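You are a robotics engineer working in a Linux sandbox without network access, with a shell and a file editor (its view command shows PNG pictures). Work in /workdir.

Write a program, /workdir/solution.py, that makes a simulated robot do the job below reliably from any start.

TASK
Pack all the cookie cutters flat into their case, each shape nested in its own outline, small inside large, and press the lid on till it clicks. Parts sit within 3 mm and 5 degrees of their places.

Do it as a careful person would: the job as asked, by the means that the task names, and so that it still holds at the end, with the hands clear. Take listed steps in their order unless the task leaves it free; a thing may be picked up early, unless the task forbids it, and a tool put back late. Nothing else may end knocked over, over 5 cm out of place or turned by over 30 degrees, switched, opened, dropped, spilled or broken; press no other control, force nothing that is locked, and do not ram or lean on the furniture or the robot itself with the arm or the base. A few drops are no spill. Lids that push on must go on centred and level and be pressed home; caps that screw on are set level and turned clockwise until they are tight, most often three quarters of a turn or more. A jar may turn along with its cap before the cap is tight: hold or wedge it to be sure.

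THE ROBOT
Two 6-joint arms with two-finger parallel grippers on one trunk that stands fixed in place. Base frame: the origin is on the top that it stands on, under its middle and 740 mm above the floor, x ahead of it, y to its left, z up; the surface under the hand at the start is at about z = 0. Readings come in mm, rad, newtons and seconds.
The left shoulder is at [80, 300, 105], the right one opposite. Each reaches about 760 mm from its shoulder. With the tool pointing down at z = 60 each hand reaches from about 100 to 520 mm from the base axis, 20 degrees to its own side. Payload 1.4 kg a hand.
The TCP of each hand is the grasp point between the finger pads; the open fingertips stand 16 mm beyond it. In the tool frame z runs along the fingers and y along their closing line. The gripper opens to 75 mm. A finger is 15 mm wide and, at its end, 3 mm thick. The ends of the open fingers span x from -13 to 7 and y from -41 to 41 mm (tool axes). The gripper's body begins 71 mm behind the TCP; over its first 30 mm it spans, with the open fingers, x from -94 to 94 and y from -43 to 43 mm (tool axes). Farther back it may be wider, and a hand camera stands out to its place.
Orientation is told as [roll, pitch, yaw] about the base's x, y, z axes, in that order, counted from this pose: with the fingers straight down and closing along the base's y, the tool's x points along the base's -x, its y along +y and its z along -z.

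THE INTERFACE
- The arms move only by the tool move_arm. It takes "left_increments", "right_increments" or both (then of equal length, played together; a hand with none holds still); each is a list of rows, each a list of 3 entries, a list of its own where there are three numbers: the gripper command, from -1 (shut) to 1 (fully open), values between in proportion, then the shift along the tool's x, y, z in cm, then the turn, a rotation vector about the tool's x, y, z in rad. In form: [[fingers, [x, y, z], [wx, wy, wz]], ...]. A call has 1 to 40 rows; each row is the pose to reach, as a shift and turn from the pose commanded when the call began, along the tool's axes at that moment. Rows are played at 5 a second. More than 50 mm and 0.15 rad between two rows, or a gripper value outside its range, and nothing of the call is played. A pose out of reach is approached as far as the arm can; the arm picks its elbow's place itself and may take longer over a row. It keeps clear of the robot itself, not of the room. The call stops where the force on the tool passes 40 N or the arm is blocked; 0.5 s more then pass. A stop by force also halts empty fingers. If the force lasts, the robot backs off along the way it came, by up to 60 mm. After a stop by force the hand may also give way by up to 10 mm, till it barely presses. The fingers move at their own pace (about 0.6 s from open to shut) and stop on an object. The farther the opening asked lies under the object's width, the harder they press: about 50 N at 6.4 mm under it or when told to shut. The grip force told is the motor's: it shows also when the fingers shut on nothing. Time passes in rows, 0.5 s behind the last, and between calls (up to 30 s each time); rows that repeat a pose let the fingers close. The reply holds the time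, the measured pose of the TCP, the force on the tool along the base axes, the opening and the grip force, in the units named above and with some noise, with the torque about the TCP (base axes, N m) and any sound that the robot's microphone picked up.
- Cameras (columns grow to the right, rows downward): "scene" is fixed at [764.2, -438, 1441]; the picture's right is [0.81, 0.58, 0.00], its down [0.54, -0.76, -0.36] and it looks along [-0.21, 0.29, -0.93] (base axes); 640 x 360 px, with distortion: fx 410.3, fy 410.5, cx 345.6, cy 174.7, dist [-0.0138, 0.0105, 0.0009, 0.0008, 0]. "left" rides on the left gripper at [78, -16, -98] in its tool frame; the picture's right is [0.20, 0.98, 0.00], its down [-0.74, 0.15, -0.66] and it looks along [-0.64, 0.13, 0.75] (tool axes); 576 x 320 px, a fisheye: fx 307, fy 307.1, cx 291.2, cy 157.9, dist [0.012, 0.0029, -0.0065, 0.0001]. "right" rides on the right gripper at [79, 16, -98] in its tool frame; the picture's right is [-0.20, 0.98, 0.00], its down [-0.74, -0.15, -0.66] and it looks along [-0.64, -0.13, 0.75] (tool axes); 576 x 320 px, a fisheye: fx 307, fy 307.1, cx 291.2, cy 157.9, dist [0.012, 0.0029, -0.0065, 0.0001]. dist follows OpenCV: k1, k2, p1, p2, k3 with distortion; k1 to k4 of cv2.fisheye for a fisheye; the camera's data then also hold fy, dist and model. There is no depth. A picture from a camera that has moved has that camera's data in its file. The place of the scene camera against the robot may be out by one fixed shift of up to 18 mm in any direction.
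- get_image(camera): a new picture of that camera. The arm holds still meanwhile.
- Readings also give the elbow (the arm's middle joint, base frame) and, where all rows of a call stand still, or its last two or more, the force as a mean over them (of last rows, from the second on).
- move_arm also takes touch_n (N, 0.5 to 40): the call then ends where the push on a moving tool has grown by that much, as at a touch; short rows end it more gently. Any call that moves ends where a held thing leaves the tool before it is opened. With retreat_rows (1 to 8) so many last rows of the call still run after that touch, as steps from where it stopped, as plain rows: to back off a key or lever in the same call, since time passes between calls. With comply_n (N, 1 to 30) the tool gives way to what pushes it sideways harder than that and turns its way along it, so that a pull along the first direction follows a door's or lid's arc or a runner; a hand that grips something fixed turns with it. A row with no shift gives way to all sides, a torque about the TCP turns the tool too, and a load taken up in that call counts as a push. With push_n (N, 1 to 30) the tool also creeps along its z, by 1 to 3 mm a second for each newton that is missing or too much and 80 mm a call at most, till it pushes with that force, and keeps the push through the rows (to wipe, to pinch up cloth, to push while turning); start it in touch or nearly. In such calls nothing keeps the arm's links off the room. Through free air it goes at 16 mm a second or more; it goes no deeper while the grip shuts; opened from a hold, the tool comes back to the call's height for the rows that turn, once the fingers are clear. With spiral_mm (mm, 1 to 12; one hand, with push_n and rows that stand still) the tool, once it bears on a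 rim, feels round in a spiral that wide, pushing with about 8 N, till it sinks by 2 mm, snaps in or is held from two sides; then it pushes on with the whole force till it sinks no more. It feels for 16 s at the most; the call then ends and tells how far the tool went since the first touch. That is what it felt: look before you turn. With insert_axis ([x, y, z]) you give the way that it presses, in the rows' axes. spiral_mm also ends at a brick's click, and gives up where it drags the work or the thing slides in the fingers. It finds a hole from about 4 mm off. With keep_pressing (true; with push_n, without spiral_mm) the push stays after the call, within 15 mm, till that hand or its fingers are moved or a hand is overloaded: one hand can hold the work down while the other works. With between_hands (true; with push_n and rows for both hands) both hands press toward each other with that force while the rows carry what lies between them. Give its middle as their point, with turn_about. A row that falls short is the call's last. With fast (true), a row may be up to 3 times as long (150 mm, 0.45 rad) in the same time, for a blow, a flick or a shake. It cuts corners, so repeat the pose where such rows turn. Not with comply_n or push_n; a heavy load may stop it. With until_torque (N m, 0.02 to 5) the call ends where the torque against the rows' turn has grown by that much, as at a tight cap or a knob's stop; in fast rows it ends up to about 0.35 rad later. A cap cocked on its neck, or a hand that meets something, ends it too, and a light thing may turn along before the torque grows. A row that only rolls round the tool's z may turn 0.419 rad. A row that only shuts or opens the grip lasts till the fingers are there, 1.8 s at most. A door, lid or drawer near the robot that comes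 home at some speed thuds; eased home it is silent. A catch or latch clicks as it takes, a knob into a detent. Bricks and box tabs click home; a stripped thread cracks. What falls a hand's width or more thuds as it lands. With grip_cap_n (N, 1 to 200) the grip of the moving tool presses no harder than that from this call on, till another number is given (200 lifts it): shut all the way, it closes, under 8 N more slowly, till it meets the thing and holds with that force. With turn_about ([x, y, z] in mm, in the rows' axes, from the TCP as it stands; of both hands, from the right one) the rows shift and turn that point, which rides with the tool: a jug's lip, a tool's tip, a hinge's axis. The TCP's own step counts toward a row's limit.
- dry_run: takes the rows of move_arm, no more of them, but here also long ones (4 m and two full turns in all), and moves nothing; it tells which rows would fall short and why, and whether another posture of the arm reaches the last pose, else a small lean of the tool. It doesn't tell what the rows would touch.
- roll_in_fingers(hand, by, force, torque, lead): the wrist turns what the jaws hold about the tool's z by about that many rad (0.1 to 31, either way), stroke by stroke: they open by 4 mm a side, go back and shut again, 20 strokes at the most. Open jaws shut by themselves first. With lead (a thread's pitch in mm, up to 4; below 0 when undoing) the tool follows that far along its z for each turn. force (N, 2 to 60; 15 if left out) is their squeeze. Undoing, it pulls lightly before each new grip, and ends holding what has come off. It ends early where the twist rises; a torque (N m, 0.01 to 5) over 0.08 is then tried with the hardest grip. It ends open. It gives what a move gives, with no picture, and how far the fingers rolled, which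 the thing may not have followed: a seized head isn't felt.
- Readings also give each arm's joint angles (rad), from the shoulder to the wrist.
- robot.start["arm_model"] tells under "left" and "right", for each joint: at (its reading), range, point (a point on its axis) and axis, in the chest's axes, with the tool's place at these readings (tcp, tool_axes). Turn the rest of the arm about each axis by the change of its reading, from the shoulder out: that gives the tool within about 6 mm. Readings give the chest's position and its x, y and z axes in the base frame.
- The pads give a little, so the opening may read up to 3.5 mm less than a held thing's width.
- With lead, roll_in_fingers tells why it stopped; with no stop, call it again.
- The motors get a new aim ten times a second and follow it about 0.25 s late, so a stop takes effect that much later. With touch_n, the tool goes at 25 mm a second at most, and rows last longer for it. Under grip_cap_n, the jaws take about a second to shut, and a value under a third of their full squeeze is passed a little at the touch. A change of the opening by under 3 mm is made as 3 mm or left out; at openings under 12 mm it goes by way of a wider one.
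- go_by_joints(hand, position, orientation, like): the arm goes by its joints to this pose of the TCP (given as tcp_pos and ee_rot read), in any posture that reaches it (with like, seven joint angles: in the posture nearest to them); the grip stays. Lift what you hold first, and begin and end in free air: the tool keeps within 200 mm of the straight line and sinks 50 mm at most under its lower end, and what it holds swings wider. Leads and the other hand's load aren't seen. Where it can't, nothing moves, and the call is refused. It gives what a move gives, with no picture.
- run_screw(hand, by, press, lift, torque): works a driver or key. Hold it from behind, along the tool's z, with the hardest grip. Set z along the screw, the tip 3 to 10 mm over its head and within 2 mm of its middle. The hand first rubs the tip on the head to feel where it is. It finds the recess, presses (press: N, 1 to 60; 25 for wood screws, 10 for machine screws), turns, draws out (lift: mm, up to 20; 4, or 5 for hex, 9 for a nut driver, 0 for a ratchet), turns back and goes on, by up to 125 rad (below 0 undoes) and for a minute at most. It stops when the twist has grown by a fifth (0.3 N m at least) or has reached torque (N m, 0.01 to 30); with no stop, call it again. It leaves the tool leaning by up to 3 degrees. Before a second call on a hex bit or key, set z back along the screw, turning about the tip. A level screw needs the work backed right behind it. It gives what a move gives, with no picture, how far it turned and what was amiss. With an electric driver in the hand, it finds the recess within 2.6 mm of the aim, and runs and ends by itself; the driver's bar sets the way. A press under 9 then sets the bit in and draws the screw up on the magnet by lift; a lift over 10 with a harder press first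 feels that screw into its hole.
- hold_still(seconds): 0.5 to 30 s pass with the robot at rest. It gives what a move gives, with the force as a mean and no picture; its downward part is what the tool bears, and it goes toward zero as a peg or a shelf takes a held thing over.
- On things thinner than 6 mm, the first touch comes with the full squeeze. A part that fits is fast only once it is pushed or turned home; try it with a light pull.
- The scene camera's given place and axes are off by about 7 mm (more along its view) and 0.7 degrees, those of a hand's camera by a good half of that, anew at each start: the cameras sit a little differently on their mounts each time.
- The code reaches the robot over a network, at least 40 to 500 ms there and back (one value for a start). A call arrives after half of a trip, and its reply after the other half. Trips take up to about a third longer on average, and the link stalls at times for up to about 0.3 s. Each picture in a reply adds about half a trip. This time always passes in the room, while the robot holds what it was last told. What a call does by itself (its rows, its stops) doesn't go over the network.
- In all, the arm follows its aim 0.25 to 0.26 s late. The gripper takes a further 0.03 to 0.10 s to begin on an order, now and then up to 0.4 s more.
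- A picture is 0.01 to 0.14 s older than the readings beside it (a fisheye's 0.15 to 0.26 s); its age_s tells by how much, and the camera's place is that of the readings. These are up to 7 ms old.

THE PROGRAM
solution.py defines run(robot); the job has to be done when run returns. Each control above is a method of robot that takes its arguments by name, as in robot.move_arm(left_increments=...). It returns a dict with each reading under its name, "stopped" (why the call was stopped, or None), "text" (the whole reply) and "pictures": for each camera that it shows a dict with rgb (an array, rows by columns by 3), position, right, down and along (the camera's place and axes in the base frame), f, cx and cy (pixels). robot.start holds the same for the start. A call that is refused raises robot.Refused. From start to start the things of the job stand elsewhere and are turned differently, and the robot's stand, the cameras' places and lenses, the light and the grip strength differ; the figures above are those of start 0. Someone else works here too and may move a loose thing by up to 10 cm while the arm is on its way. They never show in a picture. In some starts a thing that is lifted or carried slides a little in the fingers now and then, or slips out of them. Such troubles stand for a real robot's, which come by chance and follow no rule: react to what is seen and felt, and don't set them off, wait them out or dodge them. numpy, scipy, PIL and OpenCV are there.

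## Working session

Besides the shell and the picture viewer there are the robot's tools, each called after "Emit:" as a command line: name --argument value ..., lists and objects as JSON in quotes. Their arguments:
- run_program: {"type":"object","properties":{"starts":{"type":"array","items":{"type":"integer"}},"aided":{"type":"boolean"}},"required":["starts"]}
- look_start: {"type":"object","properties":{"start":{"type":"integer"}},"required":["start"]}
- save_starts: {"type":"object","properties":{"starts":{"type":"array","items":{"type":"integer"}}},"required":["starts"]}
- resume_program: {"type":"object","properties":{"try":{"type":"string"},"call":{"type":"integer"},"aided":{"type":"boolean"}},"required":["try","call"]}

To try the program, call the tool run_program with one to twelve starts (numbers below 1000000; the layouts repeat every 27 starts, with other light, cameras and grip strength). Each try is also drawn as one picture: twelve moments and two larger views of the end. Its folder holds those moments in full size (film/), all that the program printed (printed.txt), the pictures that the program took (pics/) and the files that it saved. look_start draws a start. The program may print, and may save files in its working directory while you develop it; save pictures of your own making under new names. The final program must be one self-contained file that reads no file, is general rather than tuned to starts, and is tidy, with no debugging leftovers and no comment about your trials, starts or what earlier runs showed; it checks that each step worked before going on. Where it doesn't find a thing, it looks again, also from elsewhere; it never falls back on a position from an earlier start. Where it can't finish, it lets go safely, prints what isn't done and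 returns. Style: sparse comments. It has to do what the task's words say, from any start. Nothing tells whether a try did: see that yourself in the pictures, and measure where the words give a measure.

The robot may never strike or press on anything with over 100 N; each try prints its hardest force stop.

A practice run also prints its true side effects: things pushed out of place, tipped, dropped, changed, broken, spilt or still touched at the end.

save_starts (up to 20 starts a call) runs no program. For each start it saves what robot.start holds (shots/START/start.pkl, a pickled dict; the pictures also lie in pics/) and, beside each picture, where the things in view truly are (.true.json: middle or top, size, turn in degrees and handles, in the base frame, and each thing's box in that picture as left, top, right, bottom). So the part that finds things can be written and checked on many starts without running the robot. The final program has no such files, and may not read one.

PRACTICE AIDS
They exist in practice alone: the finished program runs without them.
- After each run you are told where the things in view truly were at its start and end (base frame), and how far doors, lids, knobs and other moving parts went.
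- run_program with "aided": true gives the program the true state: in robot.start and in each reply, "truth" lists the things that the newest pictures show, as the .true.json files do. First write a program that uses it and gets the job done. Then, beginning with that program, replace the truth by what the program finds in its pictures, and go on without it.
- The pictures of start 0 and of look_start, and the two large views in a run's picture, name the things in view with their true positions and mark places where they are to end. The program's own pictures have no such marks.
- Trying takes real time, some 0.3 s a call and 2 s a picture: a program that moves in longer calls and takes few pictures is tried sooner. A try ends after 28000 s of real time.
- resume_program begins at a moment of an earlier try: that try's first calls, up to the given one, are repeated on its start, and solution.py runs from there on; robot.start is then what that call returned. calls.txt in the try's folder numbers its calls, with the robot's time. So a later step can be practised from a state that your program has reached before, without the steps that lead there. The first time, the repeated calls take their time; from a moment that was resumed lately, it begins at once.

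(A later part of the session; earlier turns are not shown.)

```bash
cd /workdir && cat src/10_head.py src/15_log.py src/20_parts.py src/30_view.py
```

```text
"""Packs nested cookie cutters into their case and presses the lid on.

Lengths are in mm, angles in rad. Poses are 4x4 matrices.
"""
import functools
import itertools

import cv2
import numpy as np
from scipy.spatial.transform import Rotation

PI = np.pi
UP = np.array([0., 0., 1.])


class Trouble(Exception):
    """A step did not work."""


# ---------------------------------------------------------------- geometry

def pose(p=(0, 0, 0), turn=(0, 0, 0)):
    T = np.eye(4)
    T[:3, :3] = cv2.Rodrigues(np.array(turn, float))[0]
    T[:3, 3] = p
    return T


def flat(x, y, yaw=0., z=0.):
    return pose((x, y, z), (0, 0, yaw))


def inv(T):
    out = np.eye(4)
    out[:3, :3] = T[:3, :3].T
    out[:3, 3] = -T[:3, 3] @ T[:3, :3]
    return out


def apply(T, X):
    return np.asarray(X, float) @ T[:3, :3].T + T[:3, 3]


def turn_of(T):
    return Rotation.from_matrix(T[:3, :3]).as_rotvec()


def twist(T):
    return np.r_[T[:3, 3], turn_of(T)]


def yaw_of(T):
    return np.arctan2(T[1, 0] - T[0, 1], T[0, 0] + T[1, 1])


def tilt_of(T):
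    return np.arccos(np.clip(T[2, 2], -1, 1))


def levelled(T, z=0.):
    return flat(T[0, 3], T[1, 3], yaw_of(T), z)


def raised(T, dz):
    return pose((0, 0, dz)) @ T


def gap(A, B):
    """Distance and angle between two poses."""
    d = twist(inv(A) @ B)
    return norm(d[:3]), norm(d[3:])


def blend(A, B, s):
    T = A @ pose(turn=s * turn_of(inv(A) @ B))
    T[:3, 3] = A[:3, 3] + s * (B[:3, 3] - A[:3, 3])
    return T


def wrap(a, period=2 * PI):
    return (a + period / 2) % period - period / 2


def norm(v):
    return np.linalg.norm(v, axis=-1)


def unit(v):
    return v / (norm(v)[..., None] + 1e-12)


def unit_at(angle):
    return np.array([np.cos(angle), np.sin(angle)])


def dot(a, b):
    return (a * b).sum(-1)


def ramp(v, low, high):
    return np.clip((v - low) / (high - low), 0, 1)


def circle(radius, count=24):
    a = np.arange(count) * 2 * PI / count
    return radius * np.c_[np.cos(a), np.sin(a)]


def square(half):
    return half * np.array([[1., 1], [-1, 1], [-1, -1], [1, -1]])


def grown(P, d):
    """A counter-clockwise polygon with its sides moved outward by d."""
    n = unit(np.roll(P, -1, 0) - P)[:, ::-1] * [1, -1]
    m = np.roll(n, 1, 0)
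    return P + d * (n + m) / (1 + dot(n, m))[:, None]


np.set_printoptions(precision=1, suppress=True, linewidth=200)  #D
LINES = []  #D
def log(*a, quiet=False): LINES.append(' '.join(f'{x:.2f}' if isinstance(x, (float, np.floating)) else str(x) for x in a))  #D
# ---------------------------------------------------------------- the parts

WALL, HEIGHT, NEST_STEP = 2., 22., 3.5
CASE_HALF, CASE_FOOT, CASE_FLOOR, CASE_RIDGE, CASE_RIM = 95.8, 3., 8., 13., 34.6
LID_HALF, LID_TOP, KNOB_RADIUS, KNOB_FOOT, KNOB_TOP = 100., 13.5, 16.2, 34., 42.
COLOURS = ('red', 'yellow', 'blue', 'white')
SIZES = ('large', 'medium', 'small', 'tiny')
POCKETS = {'star': (-45., 45.), 'heart': (45., 45.), 'round': (-45., -45.), 'square': (45., -45.)}
SYMMETRY = {'star': 5, 'heart': 1, 'round': 24, 'square': 4}


def large_outline(shape):
    if shape == 'star':
        return circle(32., 10)[:, ::-1] * [-1, 1] * np.tile([1, .6], 5)[:, None]
    if shape == 'heart':
        a = np.linspace(-PI / 4, 3 * PI / 4, 8)
        lobe = 17.4 * np.c_[np.cos(a), np.sin(a)] + [12.3, 9.75]
        return np.vstack([[0, -27.15], lobe, lobe[-2::-1] * [-1, 1]])
    return circle(30.2) if shape == 'round' else square(25.5)


def outline_of(shape, level):
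    return grown(large_outline(shape), -NEST_STEP * level)


def likeness(rgb, colour):
    """How surely pixels are of a colour, from 0 to 1."""
    r, g, b = np.moveaxis(rgb, -1, 0)
    if colour == 'red':
        return ramp((r - g - .7 * np.abs(g - b)) / (r + 15), .2, .36)
    if colour == 'yellow':
        return ramp((np.minimum(g, .95 * r) - b - 2 * np.maximum(g - r, 0)) / (r + 15), .17, .3)
    if colour == 'blue':
        return ramp((b - (r + g) / 2) / (b + 15), .16, .3)
    return ramp((r + b - 1.9 * g) / (g + 15), -.12, 0) * ramp(g, 70, 130)


HUE = {'red': (1, -.6, -.6), 'yellow': (.5, .5, -1.2), 'blue': (-1.2, 0, 1),
       'white': (.5, 0, .5), 'brown': (-.33, -.33, -.33), 'wood': (0, .7, .3)}


class Body:
    """Upright walls, with sample points on the edges that a picture can show.

    A ring is (outline, wall, foot, top, colour, kind). The top of a 'thin'
    ring shows as one bright band; 'ridge' and 'box' rings show as outlines
    against what lies behind them, a box only on its outside.
    """

    def __init__(self, rings, spacing=2.5):
        rows, walls = [], []

        def along(P):
            e = np.roll(P, -1, 0) - P
            length = norm(e)
            count = np.maximum(1, np.round((length - 1.5) / spacing).astype(int))
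            i = np.repeat(np.arange(len(P)), count)
            f = np.concatenate([(np.arange(k) + .5) / k - .5 for k in count])
            t = unit(e)[i]
            p = P[i] + e[i] / 2 + t * (f * np.maximum(length[i] - 1.5, 0))[:, None]
            return p, t, t[:, ::-1] * [1, -1]

        def add(p, z, tangent, face, other, width=0.):
            zero = np.zeros((len(p), 1))
            vectors = [np.c_[v, zero] if v.ndim == 2 else zero + v for v in (tangent, face, other)]
            rows.append(np.c_[p, zero + z, np.hstack(vectors), zero + width, zero + HUE[colour]])

        for outline, wall, foot, top, colour, kind in rings:
            if kind == 'thin':
                p, t, n = along(grown(outline, -wall / 2))
                add(p, top, t, n, UP, wall)
                self.colour = colour
            for P, side in ((outline, 1), (grown(outline, -wall), -1)):
                walls.append(np.c_[P, np.roll(P, -1, 0) - P, np.tile([foot, top], (len(P), 1))])
                if kind == 'box' and side < 0:
                    continue
                p, t, n = along(P)
                add(p, foot, t, side * n, -UP)
                if kind != 'thin':
                    add(p, top, t, side * n, UP)
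                if side > 0:
                    n = unit(np.roll(P, -1, 0) - P)[:, ::-1] * [1, -1]
                    for z in np.arange(foot + 3, top - 3, 3.2):
                        add(P, z, UP, n, np.roll(n, 1, 0))
        rows = np.vstack(rows)
        self.points, self.tangent, self.face, self.other = np.split(rows[:, :12], 4, axis=1)
        self.width, self.hue = rows[:, 12], rows[:, 13:]
        self.start, self.run, self.span = np.split(np.vstack(walls), 3, axis=1)

    def hides(self, eye, X, beyond):
        """Whether a wall cuts the sight lines from eye to X, up to that share of their length."""
        D, w, e = X - eye, self.start - eye[:2], self.run
        det = np.outer(D[:, 0], e[:, 1]) - np.outer(D[:, 1], e[:, 0]) + 1e-9
        t = (w[:, 0] * e[:, 1] - w[:, 1] * e[:, 0]) / det
        u = (np.outer(D[:, 1], w[:, 0]) - np.outer(D[:, 0], w[:, 1])) / det
        z = eye[2] + t * D[:, 2:]
        return ((u >= 0) & (u <= 1) & (t > 0) & (t < beyond)
                & (z > self.span[:, 0]) & (z < self.span[:, 1])).any(1)

    def visible(self, eye):
        """The samples that show from eye, and the way out of the body across each."""
        V = eye - self.points
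        i = np.flatnonzero(((dot(V, self.face) > 0) != (dot(V, self.other) > 0)) | (self.width > 0))
        band, X = self.width[i] > 0, self.points[i]
        out = unit(np.cross(self.tangent[i], V[i]))
        out *= np.sign(dot(out, self.face[i] + self.other[i] * ~band[:, None]))[:, None]
        ok = np.empty(len(i), bool)
        ok[band] = ~self.hides(eye, X[band], .995)
        ok[~band] = ~self.hides(eye, (X + .7 * out)[~band], 2) & ~self.hides(eye, X[~band], .97)
        return i[ok], out[ok]


@functools.lru_cache(None)
def case_body():
    rings = [(grown(large_outline(shape), 5.1) + at, 3.5, CASE_FLOOR, CASE_RIDGE, 'brown', 'ridge')
             for shape, at in POCKETS.items()]
    return Body(rings + [(square(CASE_HALF), 3., CASE_FOOT, CASE_RIM, 'white', 'box')], 3.5)


class LidBody(Body):
    def hides(self, eye, X, beyond):
        t = (LID_TOP - eye[2]) / (X[:, 2] - eye[2])
        hit = eye + t[:, None] * (X - eye)
        return super().hides(eye, X, beyond) | (t > 0) & (t < min(beyond, .99)) & (np.abs(hit[:, :2]).max(1) < LID_HALF)


@functools.lru_cache(None)
def lid_body():
    return LidBody([(square(LID_HALF), LID_HALF - 1, 0., LID_TOP, 'red', 'box'),
                    (circle(KNOB_RADIUS), KNOB_RADIUS - 1, KNOB_FOOT, KNOB_TOP, 'wood', 'box')], 3.5)


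@functools.lru_cache(None)
def cutter_body(shape, level):
    return Body([(outline_of(shape, level), WALL, 0., HEIGHT, COLOURS[level], 'thin')], 2.)


# ---------------------------------------------------------------- pictures

BLUR, PALM_ROW = 1.15, 270


class View:
    """A picture with its camera. Poses of things are told in the camera's frame."""

    def __init__(self, picture):
        self.rgb = np.asarray(picture['rgb'], np.float32)
        self.size = np.array(self.rgb.shape[1::-1])
        self.focal = np.array([picture['f'], picture.get('fy', picture['f'])])
        self.centre = np.array([picture['cx'], picture['cy']])
        self.dist = np.r_[picture.get('dist', []), np.zeros(5)]
        self.fisheye = picture.get('model') == 'fisheye'
        u, _, vt = np.linalg.svd(np.array([picture[k] for k in ('right', 'down', 'along')]).T)
        self.told = pose(picture['position'])
        self.told[:3, :3] = u @ vt
        self.blocked = np.zeros(self.rgb.shape[:2], np.float32)
        self.mount, self.slot = np.eye(4), 0.

    def pixel(self, X):
        k = self.dist
        if self.fisheye:
            r = norm(X[..., :2]) + 1e-9
            a = np.arctan2(r, X[..., 2])
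            s = np.minimum(a * a, 2.)
            a = a * (1 + s * (k[0] + s * (k[1] + s * (k[2] + s * k[3]))))
            return X[..., :2] * (a / r)[..., None] * self.focal + self.centre
        x, y = X[..., 0] / X[..., 2], X[..., 1] / X[..., 2]
        s = x * x + y * y
        g = 1 + s * (k[0] + s * (k[1] + s * k[4]))
        return np.stack([x * g + 2 * k[2] * x * y + k[3] * (s + 2 * x * x),
                         y * g + 2 * k[3] * x * y + k[2] * (s + 2 * y * y)], -1) * self.focal + self.centre

    def ray(self, uv):
        m = (np.asarray(uv, float) - self.centre) / self.focal
        for _ in range(6):
            r = norm(m)[..., None] + 1e-9
            X = np.concatenate([m * np.sin(r) / r, np.cos(r)] if self.fisheye else [m, r * 0 + 1], -1)
            m = m + (uv - self.pixel(X)) / self.focal
        return unit(X)

    def on_plane(self, camera, uv, z):
        d = self.ray(uv) @ camera[:3, :3].T
        return camera[:3, 3] + d * (z - camera[2, 3]) / np.minimum(d[..., 2:], -1e-3)

    def inside(self, uv, margin=0):
        return ((uv > margin) & (uv < self.size - 1 - margin)).all(-1)

    def paint(self, solids, corner=(0, 0), size=None, zoom=1):
        """Mask of convex solids, each given by its corners."""
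        mask = np.zeros(np.array(self.size if size is None else size)[::-1] * zoom, np.uint8)
        for uv in ((self.pixel(np.asarray(solids)) - corner + .5) * zoom - .5) * 16:
            cv2.fillConvexPoly(mask, cv2.convexHull(uv.round().astype(np.int32)), 1, cv2.LINE_8, 4)
        return mask

    def samples(self, body, T, others=()):
        """The body's edge samples in open view: numbers, pixels and outward normals."""
        i, out = body.visible(inv(T)[:3, 3])
        X = apply(T, body.points[i])
        uv = self.pixel(X)
        n = unit(self.pixel(X + .1 * body.tangent[i] @ T[:3, :3].T) - uv)[:, ::-1] * [1, -1]
        out = out @ T[:3, :3].T
        n *= np.sign(dot(self.pixel(X + .1 * out) - uv, n))[:, None]
        ok = self.inside(uv, 4)
        between_fingers = (np.abs(apply(self.mount, X)[:, 1]) < self.slot) & (uv[:, 1] < PALM_ROW)
        ok[ok] = between_fingers[ok] | (self.blocked[tuple(uv[ok, ::-1].round().astype(int).T)] == 0)
        for other, place in others:
            back = inv(place)
            for side in (-1.3, 1.3):
                ok[ok] = ~other.hides(back[:3, 3], apply(back, (X + side * out)[ok]), .99)
        return i[ok], uv[ok], n[ok]

    def edges(self, body, T, reach, others=(), glossy=False):
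        """Seeks each sample's edge along its normal, up to reach pixels away."""
        i, uv, n = self.samples(body, T, others)
        if len(i) < 8:
            return i[:0], uv[:0], n[:0], len(i)
        band = body.width[i] > 0
        side = apply(T, body.points[i] + body.face[i] * body.width[i, None] / 2)
        half = np.where(band, np.maximum(np.abs(dot(self.pixel(side) - uv, n)), .9), 0)
        shifts = np.arange(-reach - .5, reach + .51, .5)
        steps = np.arange(-reach - 7, reach + 7.01, .5)
        line = uv[:, None] + steps[:, None] * n[:, None]
        across = (n[:, ::-1] * [1, -1])[:, None]
        profile = sum(cv2.remap(self.rgb, (line + k * across).astype(np.float32), None, cv2.INTER_CUBIC,
                                borderMode=cv2.BORDER_REPLICATE) for k in (-1, 0, 1)) / 3
        slope = np.gradient(profile, .5, axis=1)
        x = (steps - shifts[:, None]).astype(np.float32)
        outer, inner = (np.exp(-.5 * ((x - h[:, None, None].astype(np.float32)) / BLUR) ** 2) @ slope / 2
                        for h in (half, -half))
        overlap = np.exp(-(np.maximum(half, .9) / BLUR) ** 2)[:, None]
        power = dot(outer, outer)
        both = (power + dot(inner, inner) - 2 * overlap * dot(outer, inner)) / (1 - overlap ** 2)
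        power = np.where(band[:, None], both, power)
        gate = ramp(-dot(outer, body.hue[i][:, None]) / np.sqrt(power + 1), 0, .33)
        if band.any():
            middle = profile[band, 13:-13]
            bright = likeness(middle, body.colour) * middle.max(-1)
            gate[band] = (bright / np.maximum(bright.max(1, keepdims=True), 50)) ** 3
            if glossy:
                pale, k = profile[band].min(-1), np.arange(13, len(steps) - 13)
                aside = np.minimum(2 * half[band] + 4, 13).astype(int)[:, None]
                glare = pale[:, k] - np.maximum(*(np.take_along_axis(pale, k + way * aside, 1) for way in (-1, 1)))
                gate[band] = np.maximum(gate[band], .8 * ramp(glare, 15, 45) * ramp(pale[:, k], 90, 140))
        peak = (power[:, 1:-1] >= power[:, :-2]) & (power[:, 1:-1] > power[:, 2:])
        score = peak * (np.sqrt(power) * gate * np.exp(-.5 * (shifts / reach) ** 2))[:, 1:-1]
        j, k = score.argmax(1) + 1, np.arange(len(i))
        a, b, c = power[k, j - 1], power[k, j], power[k, j + 1]
        shift = shifts[j] + np.clip(.25 * (a - c) / (a - 2 * b + c - 1e-6), -.5, .5)
        ok = score.max(1) > 6
        return i[ok], (uv + shift[:, None] * n)[ok], n[ok], len(i)

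    def fit(self, body, T, spread, reaches=(6, 4, 3, 2, 2), others=()):
        """Fits the body's pose to its edges, starting from T, which is good to spread in its own axes."""
        fit = self.fit_edges(body, T, spread, reaches, others, False)
        if fit.share < .85 and body.width.any():
            glossy = self.fit_edges(body, T, spread, reaches, others, True)
            return glossy if glossy.share > fit.share + .04 else fit
        return fit

    def fit_edges(self, body, T, spread, reaches, others, glossy):
        start, prior = T, np.diag(1 / np.array(spread, float) ** 2)
        for reach in reaches:
            i, uv, n, count = self.edges(body, T, reach, others, glossy)
            if len(i) < 8:
                return Fit(start, 0., 0, prior)
            P = body.points[i]
            for _ in range(3):
                miss = dot(self.pixel(apply(T, P)) - uv, n)
                G = (dot(self.pixel(apply(T, P + .01 * np.eye(3)[:, None])) - uv, n) - miss).T / .01
                J = np.c_[G, np.cross(P, G)]
                weight = 1 / ((reach / 5) ** 2 + miss ** 2) / 2
                H = (J.T * weight) @ J + prior
                d = -np.linalg.solve(H, J.T @ (weight * miss) + prior @ twist(inv(start) @ T))
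                T = T @ pose(d[:3], d[3:])
        good = int((np.abs(miss) < .7).sum())
        return Fit(T, good / count, good, H)

    def slide(self, body, T, reach, others=()):
        """T swung about the camera to where the body's outline meets most edges."""
        i, uv, n = self.samples(body, T, others)
        keep = (body.width[i] == 0) | (dot(inv(T)[:3, 3] - body.points[i], body.face[i]) < 0)
        i, uv, n = i[keep], uv[keep], n[keep]
        span = np.arange(-reach, reach + 1, 2.)
        grid = np.stack(np.meshgrid(span, span), -1).reshape(-1, 2)
        score = np.zeros(len(grid))
        for hue in np.unique(body.hue[i], axis=0):
            k = (body.hue[i] == hue).all(1)
            plane = cv2.GaussianBlur(self.rgb @ -hue.astype(np.float32), (0, 0), 2)
            slope = np.dstack(np.gradient(plane)[::-1]) * (1 - self.blocked[..., None])
            seen = cv2.remap(slope, (uv[k][:, None] + grid).astype(np.float32), None, cv2.INTER_LINEAR)
            score += np.clip(dot(seen, n[k][:, None]), -8, 8).sum(0)
        middle = uv.mean(0) if len(uv) else self.centre
        return pose(turn=np.cross(self.ray(middle), self.ray(middle + grid[score.argmax()]))) @ T

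    def guess_cutters(self, camera, level, shapes, near, radius, foot, covers):
        """Shapes and poses whose silhouettes match the level's colour around a point, the best first."""
        scale, half = 1.5, 48
        span = np.arange(-radius // scale - half, radius // scale + half + 1) * scale
        grid = near + np.stack(np.meshgrid(span, span), -1)
        X = apply(inv(camera), np.dstack([grid, grid[..., 0] * 0 + foot + HEIGHT]))
        uv = self.pixel(X).astype(np.float32)
        shown = self.inside(uv) & (cv2.remap(self.blocked, uv, None, cv2.INTER_NEAREST) == 0) & ~covers(grid)
        ink = (likeness(cv2.remap(self.rgb, uv, None, cv2.INTER_LINEAR), COLOURS[level]) * shown).astype(np.float32)
        balance = np.float32(1.5 * ink - .5 * shown)
        aside = norm(grid - near)[half:-half, half:-half] / radius
        shrink, middle = HEIGHT / (camera[2, 3] - foot), near
        for _ in range(2):
            guesses = []
            for shape in shapes:
                for yaw in np.arange(0, 2 * PI / SYMMETRY[shape] - .01, PI / 12):
                    top = grown(outline_of(shape, level), -1) @ flat(0, 0, yaw)[:2, :2].T
                    rings = [top + s * shrink * (camera[:2, 3] - middle - top) for s in np.linspace(0, 1, 14)]
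                    rings = [np.int32((ring / scale + half) * 16) for ring in rings]
                    mask = cv2.polylines(np.zeros((2 * half + 1,) * 2, np.uint8), rings, True, 1, 2, shift=4)
                    halo = np.float32(cv2.dilate(mask, np.ones((11, 11), np.uint8)) - mask)
                    score = (cv2.matchTemplate(balance, np.float32(mask), cv2.TM_CCORR)
                             - cv2.matchTemplate(ink, halo, cv2.TM_CCORR)) / mask.sum() - .15 * aside
                    at = grid[half:-half, half:-half].reshape(-1, 2)[score.argmax()]
                    guesses.append((score.max(), shape, flat(*at, yaw, foot)))
            guesses.sort(key=lambda guess: -guess[0])
            middle = guesses[0][2][:2, 3]
        return [guess[1:] for guess in guesses if guess[0] > max(.1, guesses[0][0] - .25)]


class Fit:
    def __init__(self, place, share, count, information):
        self.place, self.share, self.count, self.information = place, share, count, information

    def good(self, share=.55, count=30):
        return self.share >= share and self.count >= count
```

```bash
cd /workdir && cat src/40_kin.py src/50_arm.py src/60_table.py
```

```text
# ---------------------------------------------------------------- the arms

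SHOULDER, UPPER_ARM, FOREARM, FOREARM_BEND, WRIST = 20., 264., 252.2, .2402, 73.9
TCP = np.array([44.1, 0., 166.3])
DOWN = pose(turn=(0, PI, 0))


class Chain:
    """Kinematics of an arm, with the joints of both arms counted like those of the right one."""

    def __init__(self, start, side):
        model = start['arm_model'][side]
        self.base = np.array(start['chest position']) + np.r_[model['point'][0][:2], model['point'][1][2]]
        limits = np.array(model['range'])[[0, 1, 3, 4, 5, 6]] - np.array([0, 0, 0, 0, PI / 2, 0])[:, None]
        if side == 'left':
            limits[0] = -limits[0, ::-1]
        self.low, self.high = limits.T
        self.low[2] = FOREARM_BEND + .1

    def joints(self, q):
        """Places of the elbow, the wrist's first joint and its middle."""
        a = np.array([q[1], q[1] + q[2] - FOREARM_BEND, q[1] + q[2] + q[3]])
        links = np.array([UPPER_ARM, FOREARM, WRIST])
        r = SHOULDER + np.cumsum(links * np.sin(a))
        return self.base + np.c_[r * np.cos(q[0]), r * np.sin(q[0]), np.cumsum(links * np.cos(a))]

    def forward(self, q):
        T = (pose(self.joints(q)[2], (0, 0, q[0])) @ pose(turn=(0, q[1] + q[2] + q[3], 0))
             @ pose(turn=(q[4], 0, 0)) @ pose(turn=(0, 0, q[5])))
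        T[:3, 3] += T[:3, :3] @ TCP
        return T

    def inverse(self, T):
        """Joint angles for a pose; the elbow stays just short of straight where it is too far."""
        w = apply(T, -TCP) - self.base
        swing = np.arctan2(w[1], w[0])
        M = flat(0, 0, -swing)[:3, :3] @ T[:3, :3]
        pitch = np.arctan2(M[0, 2], M[2, 2]) % (2 * PI)
        r, z = np.hypot(*w[:2]) - SHOULDER - WRIST * np.sin(pitch), w[2] - WRIST * np.cos(pitch)
        bend = np.arccos(np.clip((r * r + z * z - UPPER_ARM ** 2 - FOREARM ** 2) / (2 * UPPER_ARM * FOREARM), -1, .989))
        lift = np.arctan2(r, z) - np.arctan2(FOREARM * np.sin(bend), UPPER_ARM + FOREARM * np.cos(bend))
        return np.array([swing, lift, bend + FOREARM_BEND, pitch - lift - bend - FOREARM_BEND,
                         -np.arcsin(np.clip(M[1, 2], -1, 1)), np.arctan2(M[1, 0], M[1, 1])])

    def jacobian(self, q):
        """Shift and turn of the tool, in its own axes, for each joint."""
        back = inv(self.forward(q))
        return np.array([twist(back @ self.forward(q + 1e-5 * e)) for e in np.eye(6)]).T / 1e-5

    def margin(self, q):
        """How far the joints stay from their ends and the elbow from straight."""
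        return min((q - self.low).min(), (self.high - q).min(), (q[2] - FOREARM_BEND - .12) / 2)


def read_pose(reply, side):
    T = pose(reply[side + '_tcp_pos'])
    T[:3, :3] = Rotation.from_euler('xyz', reply[side + '_ee_rot']).as_matrix() @ DOWN[:3, :3]
    return T


class Joints:
    """Drives an arm by its joint angles, allowing for the friction and the play of its gears."""

    PLAY = np.array([2.6, 0, 0, 0, 0, 0]) / 1000
    GAIN = np.array([.6, .8, 1.1, .45, .4, .6])
    SCATTER = np.array([2.5, 3., 2.8, 1.2, 1.5, 2.5]) / 1000
    STIFFNESS = np.array([80, 80, 80, 12, 10, 10]) * 1000

    def __init__(self, robot, side):
        self.robot, self.side, self.chain = robot, side, Chain(robot.start, side)
        self.drag = np.array([[4, 14, 9, 9, 8, 8], [4, 19, 19, 9, 8, 8]]) / 1000
        self.stick = np.array([[5, 25, 12, 10, 13, 15], [5, 31, 22, 11, 13, 15]]) / 1000
        self.opening, self.q, self.heard = 75., np.zeros(6), ''
        self.read(robot.start)
        self.aim, self.sure = self.motor, False

    def read(self, reply):
        q = np.array(reply[self.side + '_joint angles'])[[0, 1, 3, 4, 5, 6]] - [0, 0, 0, 0, PI / 2, 0]
        if self.side == 'left':
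            q *= [-1, 1, 1, 1, -1, -1]
        weight = np.array([10, 10, 10, 1500, 1500, 1500])
        J = self.chain.jacobian(q) * weight[:, None]
        miss = twist(inv(self.chain.forward(q)) @ read_pose(reply, self.side)) * weight
        self.motor = q + np.linalg.solve(J.T @ J + 2000 ** 2 * np.eye(6), J.T @ miss)
        self.q = np.clip(self.q, self.motor - self.PLAY, self.motor + self.PLAY)
        self.width = reply[self.side + '_finger_gap']
        self.heard += ' '.join(line for line in reply.get('text', '').splitlines() if 'heard' in line)
        self.reply = reply

    def balls(self, q):
        """Centres and radii of balls that enclose the arm."""
        hand = apply(self.chain.forward(q), [[-35, 0, -95], [0, 0, 0], [80, 0, -105]])
        line = np.vstack([self.chain.base * [1, 1, 0], self.chain.base, self.chain.joints(q), hand])
        line = np.c_[line, (35, 40, 42, 40, 45, 60, 40, 30)]
        return (line[:-1] + np.linspace(0, 1, 7)[:, None, None] * np.diff(line, axis=0)).reshape(-1, 4)

    def anchor(self):
        """Makes the commanded pose known again, by an absolute order to stay in place."""
        q = np.clip(self.motor, self.chain.low + [.03, .03, .05, .03, .03, .03], self.chain.high - .03)
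        T = self.chain.forward(q)
        angles = Rotation.from_matrix((T @ DOWN)[:3, :3]).as_euler('xyz')
        try:
            self.read(self.robot.go_by_joints(hand=self.side, position=T[:3, 3].tolist(), orientation=angles.tolist()))
            self.aim, self.sure = q, True
        except self.robot.Refused as e:
            log('anchor refused', e)  #D
            pass

    def rows(self, path):
        back, rows, turn = inv(self.chain.forward(self.aim)), [], np.zeros(3)
        for q in path:
            d = twist(back @ self.chain.forward(q))
            turn = min(d[3:], d[3:] - 2 * PI * unit(d[3:]), key=lambda w: norm(w - turn))
            rows.append([self.opening / 37.5 - 1, (d[:3] / 10).tolist(), turn.tolist()])
        return {self.side + '_increments': rows}

    def objection(self, path):
        """What the robot has against a path: None, or 'way', or 'end' if its last pose is at fault."""
        text = self.robot.dry_run(**self.rows(path[::-(len(path) // 38 + 1)][::-1]))['text']
        log('dry', text[:200], quiet=True) if 'short' in text else 0  #D
        return None if 'short' not in text else 'end' if 'no clear posture' in text else 'way'

    def play(self, path, **options):
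        """Plays joint angles as rows and tells whether they ran to their end."""
        for k in range(0, len(path), 24):
            part = np.clip(path[k:k + 24], self.chain.low + .002, self.chain.high - .002)
            self.read(self.robot.move_arm(**self.rows(part), **options))
            self.aim = part[-1]
            if self.reply['stopped'] or 'out of reach' in self.reply['text'] or 'short' in self.reply['text']:
                log('STOP', self.reply['text'].split('_elbow')[-1].replace('\n', ' ')[:400])  #D
                self.aim, self.sure = self.motor, False
                return False
        return True

    def grip(self, opening, **options):
        self.opening = min(opening, 75.)
        self.play([self.aim], **options)

    def spaced(self, path, step, careful=True):
        """The path after its first point, cut into rows of at most step mm."""
        fine = [a + (b - a) * k / 4 for a, b in zip(path, path[1:]) for k in range(4)] + path[-1:]
        poses = [self.chain.forward(q) for q in fine]
        sizes = [max(np.multiply(gap(A, B), (1, 330))) for A, B in zip(poses, poses[1:])]
        # Quick moves of a stretched arm read as a large force.
        sizes = np.maximum(sizes, [np.abs(b - a)[1:3].max() * 300 / max(a[2] - FOREARM_BEND, .15) * careful
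                                   for a, b in zip(fine, fine[1:])])
        length = np.r_[0, np.cumsum(sizes) + 1e-6 * np.arange(1, len(fine))]
        marks = np.linspace(0, length[-1], int(length[-1] / step) + 2)[1:]
        return list(np.array([np.interp(marks, length, column) for column in np.array(fine).T]).T)

    def follow(self, path, step=38., free=True, **options):
        """Runs through joint angles, leading each joint by its friction, which it learns in free air."""
        link, way, legs, joint = self.q, np.zeros(6), [[self.aim]], np.arange(6)
        for q in path:
            change = q - link
            if (change * way < -.002)[1:3].any():  # a heavy joint has to arrive before it turns back
                legs.append(legs[-1][-1:])
            way = np.where(np.abs(change) > .002, np.sign(change), way)
            link = np.where(np.abs(change) > .002, q, link)
            legs[-1].append(q + way * (self.drag[(way < 0).astype(int), joint] + self.PLAY))
        self.q = self.q - 10 * way
        done = self.play([q for leg in legs for q in self.spaced(leg, step) + leg[-1:] * 2], **options)
        log('follow', (self.q - path[-1]) * 1000, way.astype(int), quiet=True)  #D
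        if done and free:
            short = (path[-1] - self.q) * way * (np.abs(change) > .008)
            self.drag[(way < 0).astype(int), joint] += np.clip(.3 * short, -.003, .003)
        return done

    def pressed(self, q, force):
        """The order that makes the tool bear down with that force where it rests at q."""
        return q - force * self.chain.jacobian(q)[:3].T @ self.chain.forward(q)[2, :3] / self.STIFFNESS

    def nudge(self, change):
        """Shifts joints by small angles with one pulse just past their static friction."""
        before, sign, way, joint = self.motor, np.sign(change), (change < 0).astype(int), np.arange(6)
        turn = np.where(change != 0, self.q + change + sign * self.PLAY - before, 0)
        push = sign * self.stick[way, joint] + turn / self.GAIN
        done = self.play(self.spaced([self.aim, before + push], 46., False) + [before + turn] * 2)
        short = (before + turn - self.motor) * sign
        log('nudge', turn * 1000, (self.motor - before) * 1000, self.stick[way, joint] * abs(sign) * 1000, quiet=True)  #D
        self.stick[way, joint] = np.clip(self.stick[way, joint] + np.clip(.6 * short / self.GAIN, -.006, .005), 0, .06)
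        return done

    def best_nudge(self, J, miss):
        """The joint shifts that best undo a weighted miss, given that each shift scatters."""
        best, least, size = np.zeros(6), dot(miss, miss), dot(J.T, J.T)
        for used in itertools.product((False, True), repeat=6):
            used = np.array(used)
            if used.any():
                A, change = J[:, used], np.zeros(6)
                change[used] = np.linalg.solve(A.T @ A + np.diag(.012 * size[used] + 1), A.T @ miss)
                cost = norm(J @ change - miss) ** 2 + dot(size, used * self.SCATTER ** 2 + .012 * change ** 2)
                if cost < least:
                    best, least = change, cost
        return best


FINGER = np.array([[16, -7.1, 5.5, 2.1], [-15.2, -30, 8, 6.2], [-49.8, -47, 8.3, 20.5], [-63.7, -64, 9.7, 24]])


def finger_solids(side, width):
    """A finger as three wedges, in the tool's frame."""
    cuts = np.array([[[x, side * (width / 2 + .8 + y), z] for x in (back, front) for y in (0, thick)]
                     for z, back, front, thick in FINGER])
    return np.concatenate([cuts[:-1], cuts[1:]], axis=1)


class Arm(Joints):
    """An arm that learns from its camera how its true pose differs from the readings.

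    The state of the Kalman filter: joint offsets (6), sag under load (3), the
    camera's seat (6), and x, y, yaw of the case (3) and of one other thing (3).
    """

    SLOT = {'case': slice(15, 18), 'thing': slice(18, 21)}

    def __init__(self, robot, side):
        super().__init__(robot, side)
        self.state = np.r_[np.zeros(6), .018, -.03, .03, np.zeros(12)]
        self.cover = np.diag(np.r_[.02, [.04] * 5, .012, .025, .03, [4.] * 3, [.007] * 3, [1e3] * 6] ** 2)
        self.seat, self.seated = pose((79, 16 if side == 'right' else -16, -98)), False
        self.last_look, self.tips_seen = self.q, False

    def offsets(self, q, state):
        elbow, wrist, hand = norm((self.chain.joints(q) - self.chain.base)[:, :2]) * np.r_[np.sign(q[1] + .08), 1, 1]
        hand += 55 * np.sin(q[1] + q[2] + q[3])
        load = [(hand + .8 * wrist + 1.2 * elbow) / 1000 - .6, (hand + .8 * wrist - 1.8 * elbow) / 1000 - .35,
                (hand - wrist) / 1000]
        return state[:6] + np.r_[0, state[6:9] * load, 0, 0]

    def tool(self, q=None, state=None):
        q, state = self.q if q is None else q, self.state if state is None else state
        return self.chain.forward(q + self.offsets(q, state))

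    def mount(self, state=None):
        state = self.state if state is None else state
        return pose(state[9:12], state[12:15]) @ self.seat

    def camera(self):
        return self.tool() @ self.mount()

    def angles(self, T):
        """The readings at which the tool truly has pose T."""
        q = self.chain.inverse(T)
        return q - self.offsets(q - self.state[:6], self.state)

    def loosen(self):
        """Allows for a change of the joints' offsets, as under a new load."""
        self.cover[:6, :6] += np.diag([.002, .008, .008, .012, .008, .008]) ** 2

    def look(self):
        """A picture of the hand's camera, with the gripper marked as blocking it."""
        view = View(self.robot.get_image(camera=self.side)['pictures'][self.side])
        if not self.seated:
            self.seat, self.seated = inv(read_pose(self.reply, self.side)) @ view.told, True
        solids = np.vstack([finger_solids(side, self.width) for side in (-1, 1)])
        mask = view.paint(apply(inv(self.mount()), solids))
        mask[PALM_ROW + 3:, 100:480] = 1
        view.blocked = cv2.dilate(mask, np.ones((7, 7), np.uint8)).astype(np.float32)
        view.mount, view.slot = self.mount(), (self.width / 2 + 2) * (self.width > 28)
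        moved = np.abs(self.q - self.last_look).sum()
        self.cover[:6, :6] += np.eye(6) * .002 ** 2 * moved
        self.last_look = self.q
        return view

    def correct(self, predict, noise, gate):
        """One iterated Kalman step; predict gives the miss for a state."""
        state = self.state
        for _ in range(3):
            miss = predict(state)
            J = np.array([predict(state + 1e-5 * e) - miss for e in np.eye(len(state))]).T / 1e-5
            S = J @ self.cover @ J.T + noise(J)
            miss = miss + J @ (self.state - state)
            K = np.linalg.solve(S, J @ self.cover).T
            state = self.state - K @ miss
        if miss @ np.linalg.solve(S, miss) > gate ** 2:
            return False
        self.state, self.cover = state, self.cover - K @ S @ K.T
        return True

    def find_fingertips(self, view):
        """Learns the camera's seat from where the fingertips show."""
        tips, seen = [], []
        for side in (-1, 1):
            solids = finger_solids(side, self.width)
            tips.append(solids[0, :4].mean(0))
            tip = view.pixel(apply(inv(self.mount()), tips[-1]))
            u, v = (tip - [20, 16]).astype(int)
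            shape = view.paint(apply(inv(self.mount()), solids), (u, v), (40, 44), 8).astype(np.float32)
            shape = cv2.GaussianBlur(cv2.resize(shape, (40, 44), interpolation=cv2.INTER_AREA), (0, 0), .8)
            window = view.rgb[v - 22:v + 66, u - 22:u + 62].max(2)
            score = cv2.matchTemplate(-np.minimum(window, np.percentile(window, 45)), shape, cv2.TM_CCOEFF_NORMED)
            _, best, _, at = cv2.minMaxLoc(cv2.resize(score, None, fx=10, fy=10, interpolation=cv2.INTER_CUBIC))
            if best < .95:
                return False
            seen.append(tip + (np.array(at) + .5) / 10 - 22.5)
        return self.correct(lambda state: (view.pixel(apply(inv(self.mount(state)), tips)) - seen).ravel(),
                            lambda J: np.eye(4) * .6 ** 2, 5)

    def place_of(self, slot, state=None):
        return flat(*(self.state if state is None else state)[self.SLOT[slot]])

    def learn(self, slot, fit, fresh=False):
        """Takes in the sight of a thing that stands flat on the table, and tells where it is."""
        def miss(state):
            return twist(inv(fit.place) @ inv(self.tool(self.q, state) @ self.mount(state)) @ self.place_of(slot, state))

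        def noise(J):
            play = J[:, :6] * np.array([3, 1, 1, 1.5, 2, 2]) / 1000
            floor = np.array([.3, .3, .6, .006, .006, .004]) ** 2
            return 3 * np.linalg.inv(fit.information) + np.diag(floor) + play @ play.T

        if fresh or not self.correct(miss, noise, 6):
            T, part = self.camera() @ fit.place, self.SLOT[slot]
            self.state[part] = T[0, 3], T[1, 3], yaw_of(T)
            self.cover[part] = self.cover[:, part] = 0
            self.cover[part, part] = np.diag([100., 100., .3]) ** 2
            self.correct(miss, noise, 6)
        return self.place_of(slot)

    def miss(self, point, goal, q=None):
        """How a frame that rides on the tool lies off a goal, along and about the goal's axes."""
        return twist(inv(goal) @ self.tool(q) @ point)

    def edge_toward(self, point, goal, tolerance, stride=7.):
        """One nudge toward the goal, by at most stride along its z. False if there is nothing to gain."""
        now = self.miss(point, goal)
        J = np.array([self.miss(point, goal, self.q + 1e-5 * e) - now for e in np.eye(6)]).T / 1e-5
        now[2] = np.clip(now[2], -stride, stride)
        change = self.best_nudge(J / np.c_[tolerance], -now / tolerance)
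        if change.any() and not self.nudge(change * min(1, .04 / np.abs(change).max())):
            raise Trouble('the arm was stopped')
        return change.any()

    def trim(self, point, goal, tolerance, tries=4):
        """Nudges on till the readings have the frame within the tolerance of the goal."""
        for _ in range(tries):
            if norm(self.miss(point, goal) / tolerance) < 1 or not self.edge_toward(point, goal, tolerance):
                break


# ---------------------------------------------------------------- the scene picture

CELL = 3.
GRID = np.stack(np.meshgrid(np.arange(-420, 1020, CELL), np.arange(-900, 900, CELL), indexing='ij'), -1)


def disc(size):
    return cv2.getStructuringElement(cv2.MORPH_ELLIPSE, (int(size / CELL) | 1,) * 2)


def morph(mask, operation, size):
    return cv2.morphologyEx(mask.astype(np.uint8), operation, disc(size)) > 0


def ring_mean(image, inner, outer):
    span = np.arange(-(outer // CELL), outer // CELL + 1) * CELL
    radius = np.hypot(span, span[:, None])
    kernel = ((radius >= inner) & (radius <= outer)).astype(np.float32)
    return cv2.filter2D(image.astype(np.float32), -1, kernel / kernel.sum())


def blobs(mask):
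    count, labels = cv2.connectedComponents(mask.astype(np.uint8))
    return [labels == k for k in range(1, count)]


def cell(xy):
    return tuple(np.moveaxis(np.clip((xy - GRID[0, 0]) / CELL + .5, 0, np.array(GRID.shape[:2]) - 1).astype(int), -1, 0))


class TopView:
    """The scene picture seen from straight above, sorted by colour against the table's own."""

    def __init__(self, view, balls):
        X = apply(inv(view.told), np.dstack([GRID, GRID[..., 0] * 0 + HEIGHT / 2]))
        uv = view.pixel(X)
        shown = view.inside(uv) & (X[..., 2] > 0)
        logs = np.log(cv2.remap(view.rgb, uv.astype(np.float32), None, cv2.INTER_LINEAR) + 10)
        tones = np.dstack([logs[..., 0] - logs[..., 1], logs[..., 1], logs[..., 2] - logs[..., 1]])
        front = shown & (np.abs(GRID - [330, 0]) < [270, 420]).all(-1)
        front &= tones @ [2, 0, 1] < np.percentile(tones[front] @ [2, 0, 1], 55)
        tones -= np.median(tones[front], axis=0)
        plain = shown & (np.abs(tones[..., 0]) < .11) & (np.abs(tones[..., 2]) < .15)
        main = morph(morph(plain & (tones[..., 0] < .085), cv2.MORPH_OPEN, 30), cv2.MORPH_CLOSE, 110)
        hull = cv2.convexHull(cv2.findNonZero(np.uint8(max(blobs(main), key=np.sum))))
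        self.top = cv2.fillConvexPoly(np.zeros(main.shape, np.uint8), hull, 1) > 0
        weight = (plain & self.top).astype(np.float32)[..., None] + 1e-4
        tones -= cv2.blur(tones * weight, (51, 51)) / cv2.blur(weight, (51, 51))[..., None]
        red, light, blue = np.moveaxis(tones * shown[..., None], -1, 0)
        self.bare = shown & self.top & (np.abs(red) < .08) & (np.abs(blue) < .1) & (np.abs(light + .1) < .3)
        self.light = light
        outside = cv2.distanceTransform(np.uint8(~self.top), cv2.DIST_L2, 3) * CELL
        self.overhang = outside * np.where(shown, 1, .3)
        self.inks = {'red': ramp(red, .15, .35) * ramp(blue, -.12, 0) * ramp(red - blue, .05, .15),
                     'yellow': ramp(-blue, .08, .25) * ramp(red, .03, .12),
                     'blue': ramp(blue, .12, .3) * ramp(-red, -.15, -.05),
                     'white': ramp(light + red, .08, .25) * ramp(red, .02, .07) * ramp(blue, -.1, -.02)}
        self.hidden = np.zeros(main.shape, np.uint8)
        eye = view.told[:3, 3]
        for x, y, z, radius in balls:
            scale = eye[2] / (eye[2] - z)
            at = (eye[:2] + ([x, y] - eye[:2]) * scale - GRID[0, 0]) / CELL
            cv2.circle(self.hidden, (int(at[1]), int(at[0])), int((radius * scale + 10) / CELL), 1, -1)
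        self.hidden = (self.hidden > 0) | ~shown
        self.lid = self.find_square(ramp(red, .3, .5), LID_HALF)
        self.case = self.find_square(ramp(light + 2 * red, .12, .3) * ramp(-red, -.55, -.4), CASE_HALF)

    def find_square(self, ink, half):
        """The pose of the square of that size that the ink fills best, and how well it does."""
        ink = np.where(self.hidden, .3, ink * self.top).astype(np.float32)
        span = np.arange(-54, 55) * CELL
        local, best = np.stack(np.meshgrid(span, span, indexing='ij'), -1), (None, 0.)
        for yaw in np.arange(0, PI / 2, PI / 48):
            size = np.abs(local @ flat(0, 0, yaw)[:2, :2]).max(-1) - half
            inside, outside = size < 0, (size >= 0) & (size < 18)
            score = cv2.filter2D(ink, -1, np.float32(inside / inside.sum() - .6 * outside / outside.sum()))
            if score.max() > best[1]:
                best = flat(*GRID.reshape(-1, 2)[score.argmax()], yaw), score.max()
        return best

    def cutters(self, covered):
        """Level and place of each coloured ring outside the covered area."""
        free = morph(self.top, cv2.MORPH_ERODE, 50) & ~covered & ~self.hidden
        around, found = ring_mean(self.bare, 40, 52), []
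        for level, colour in enumerate(COLOURS):
            ink = self.inks[colour] * ~covered
            score = ring_mean(ink, 0, 36 - 4 * level) - ring_mean(ink, 42 - 4 * level, 54 - 4 * level)
            score = cv2.GaussianBlur(score, (0, 0), 2)
            ok = free & (score > .13) & (score == cv2.dilate(score, disc(80))) & (around > .3)
            if colour == 'white':
                ok &= (around > .6) & (ring_mean(self.light, 14, 21) > ring_mean(self.light, 0, 8) + .1)
            found += [(level, xy) for xy in GRID[ok] if all(norm(xy - other) > 40 for _, other in found)]
        return found


def footprint(place, half):
    return np.abs((GRID - place[:2, 3]) @ place[:2, :2]).max(-1) < half
```

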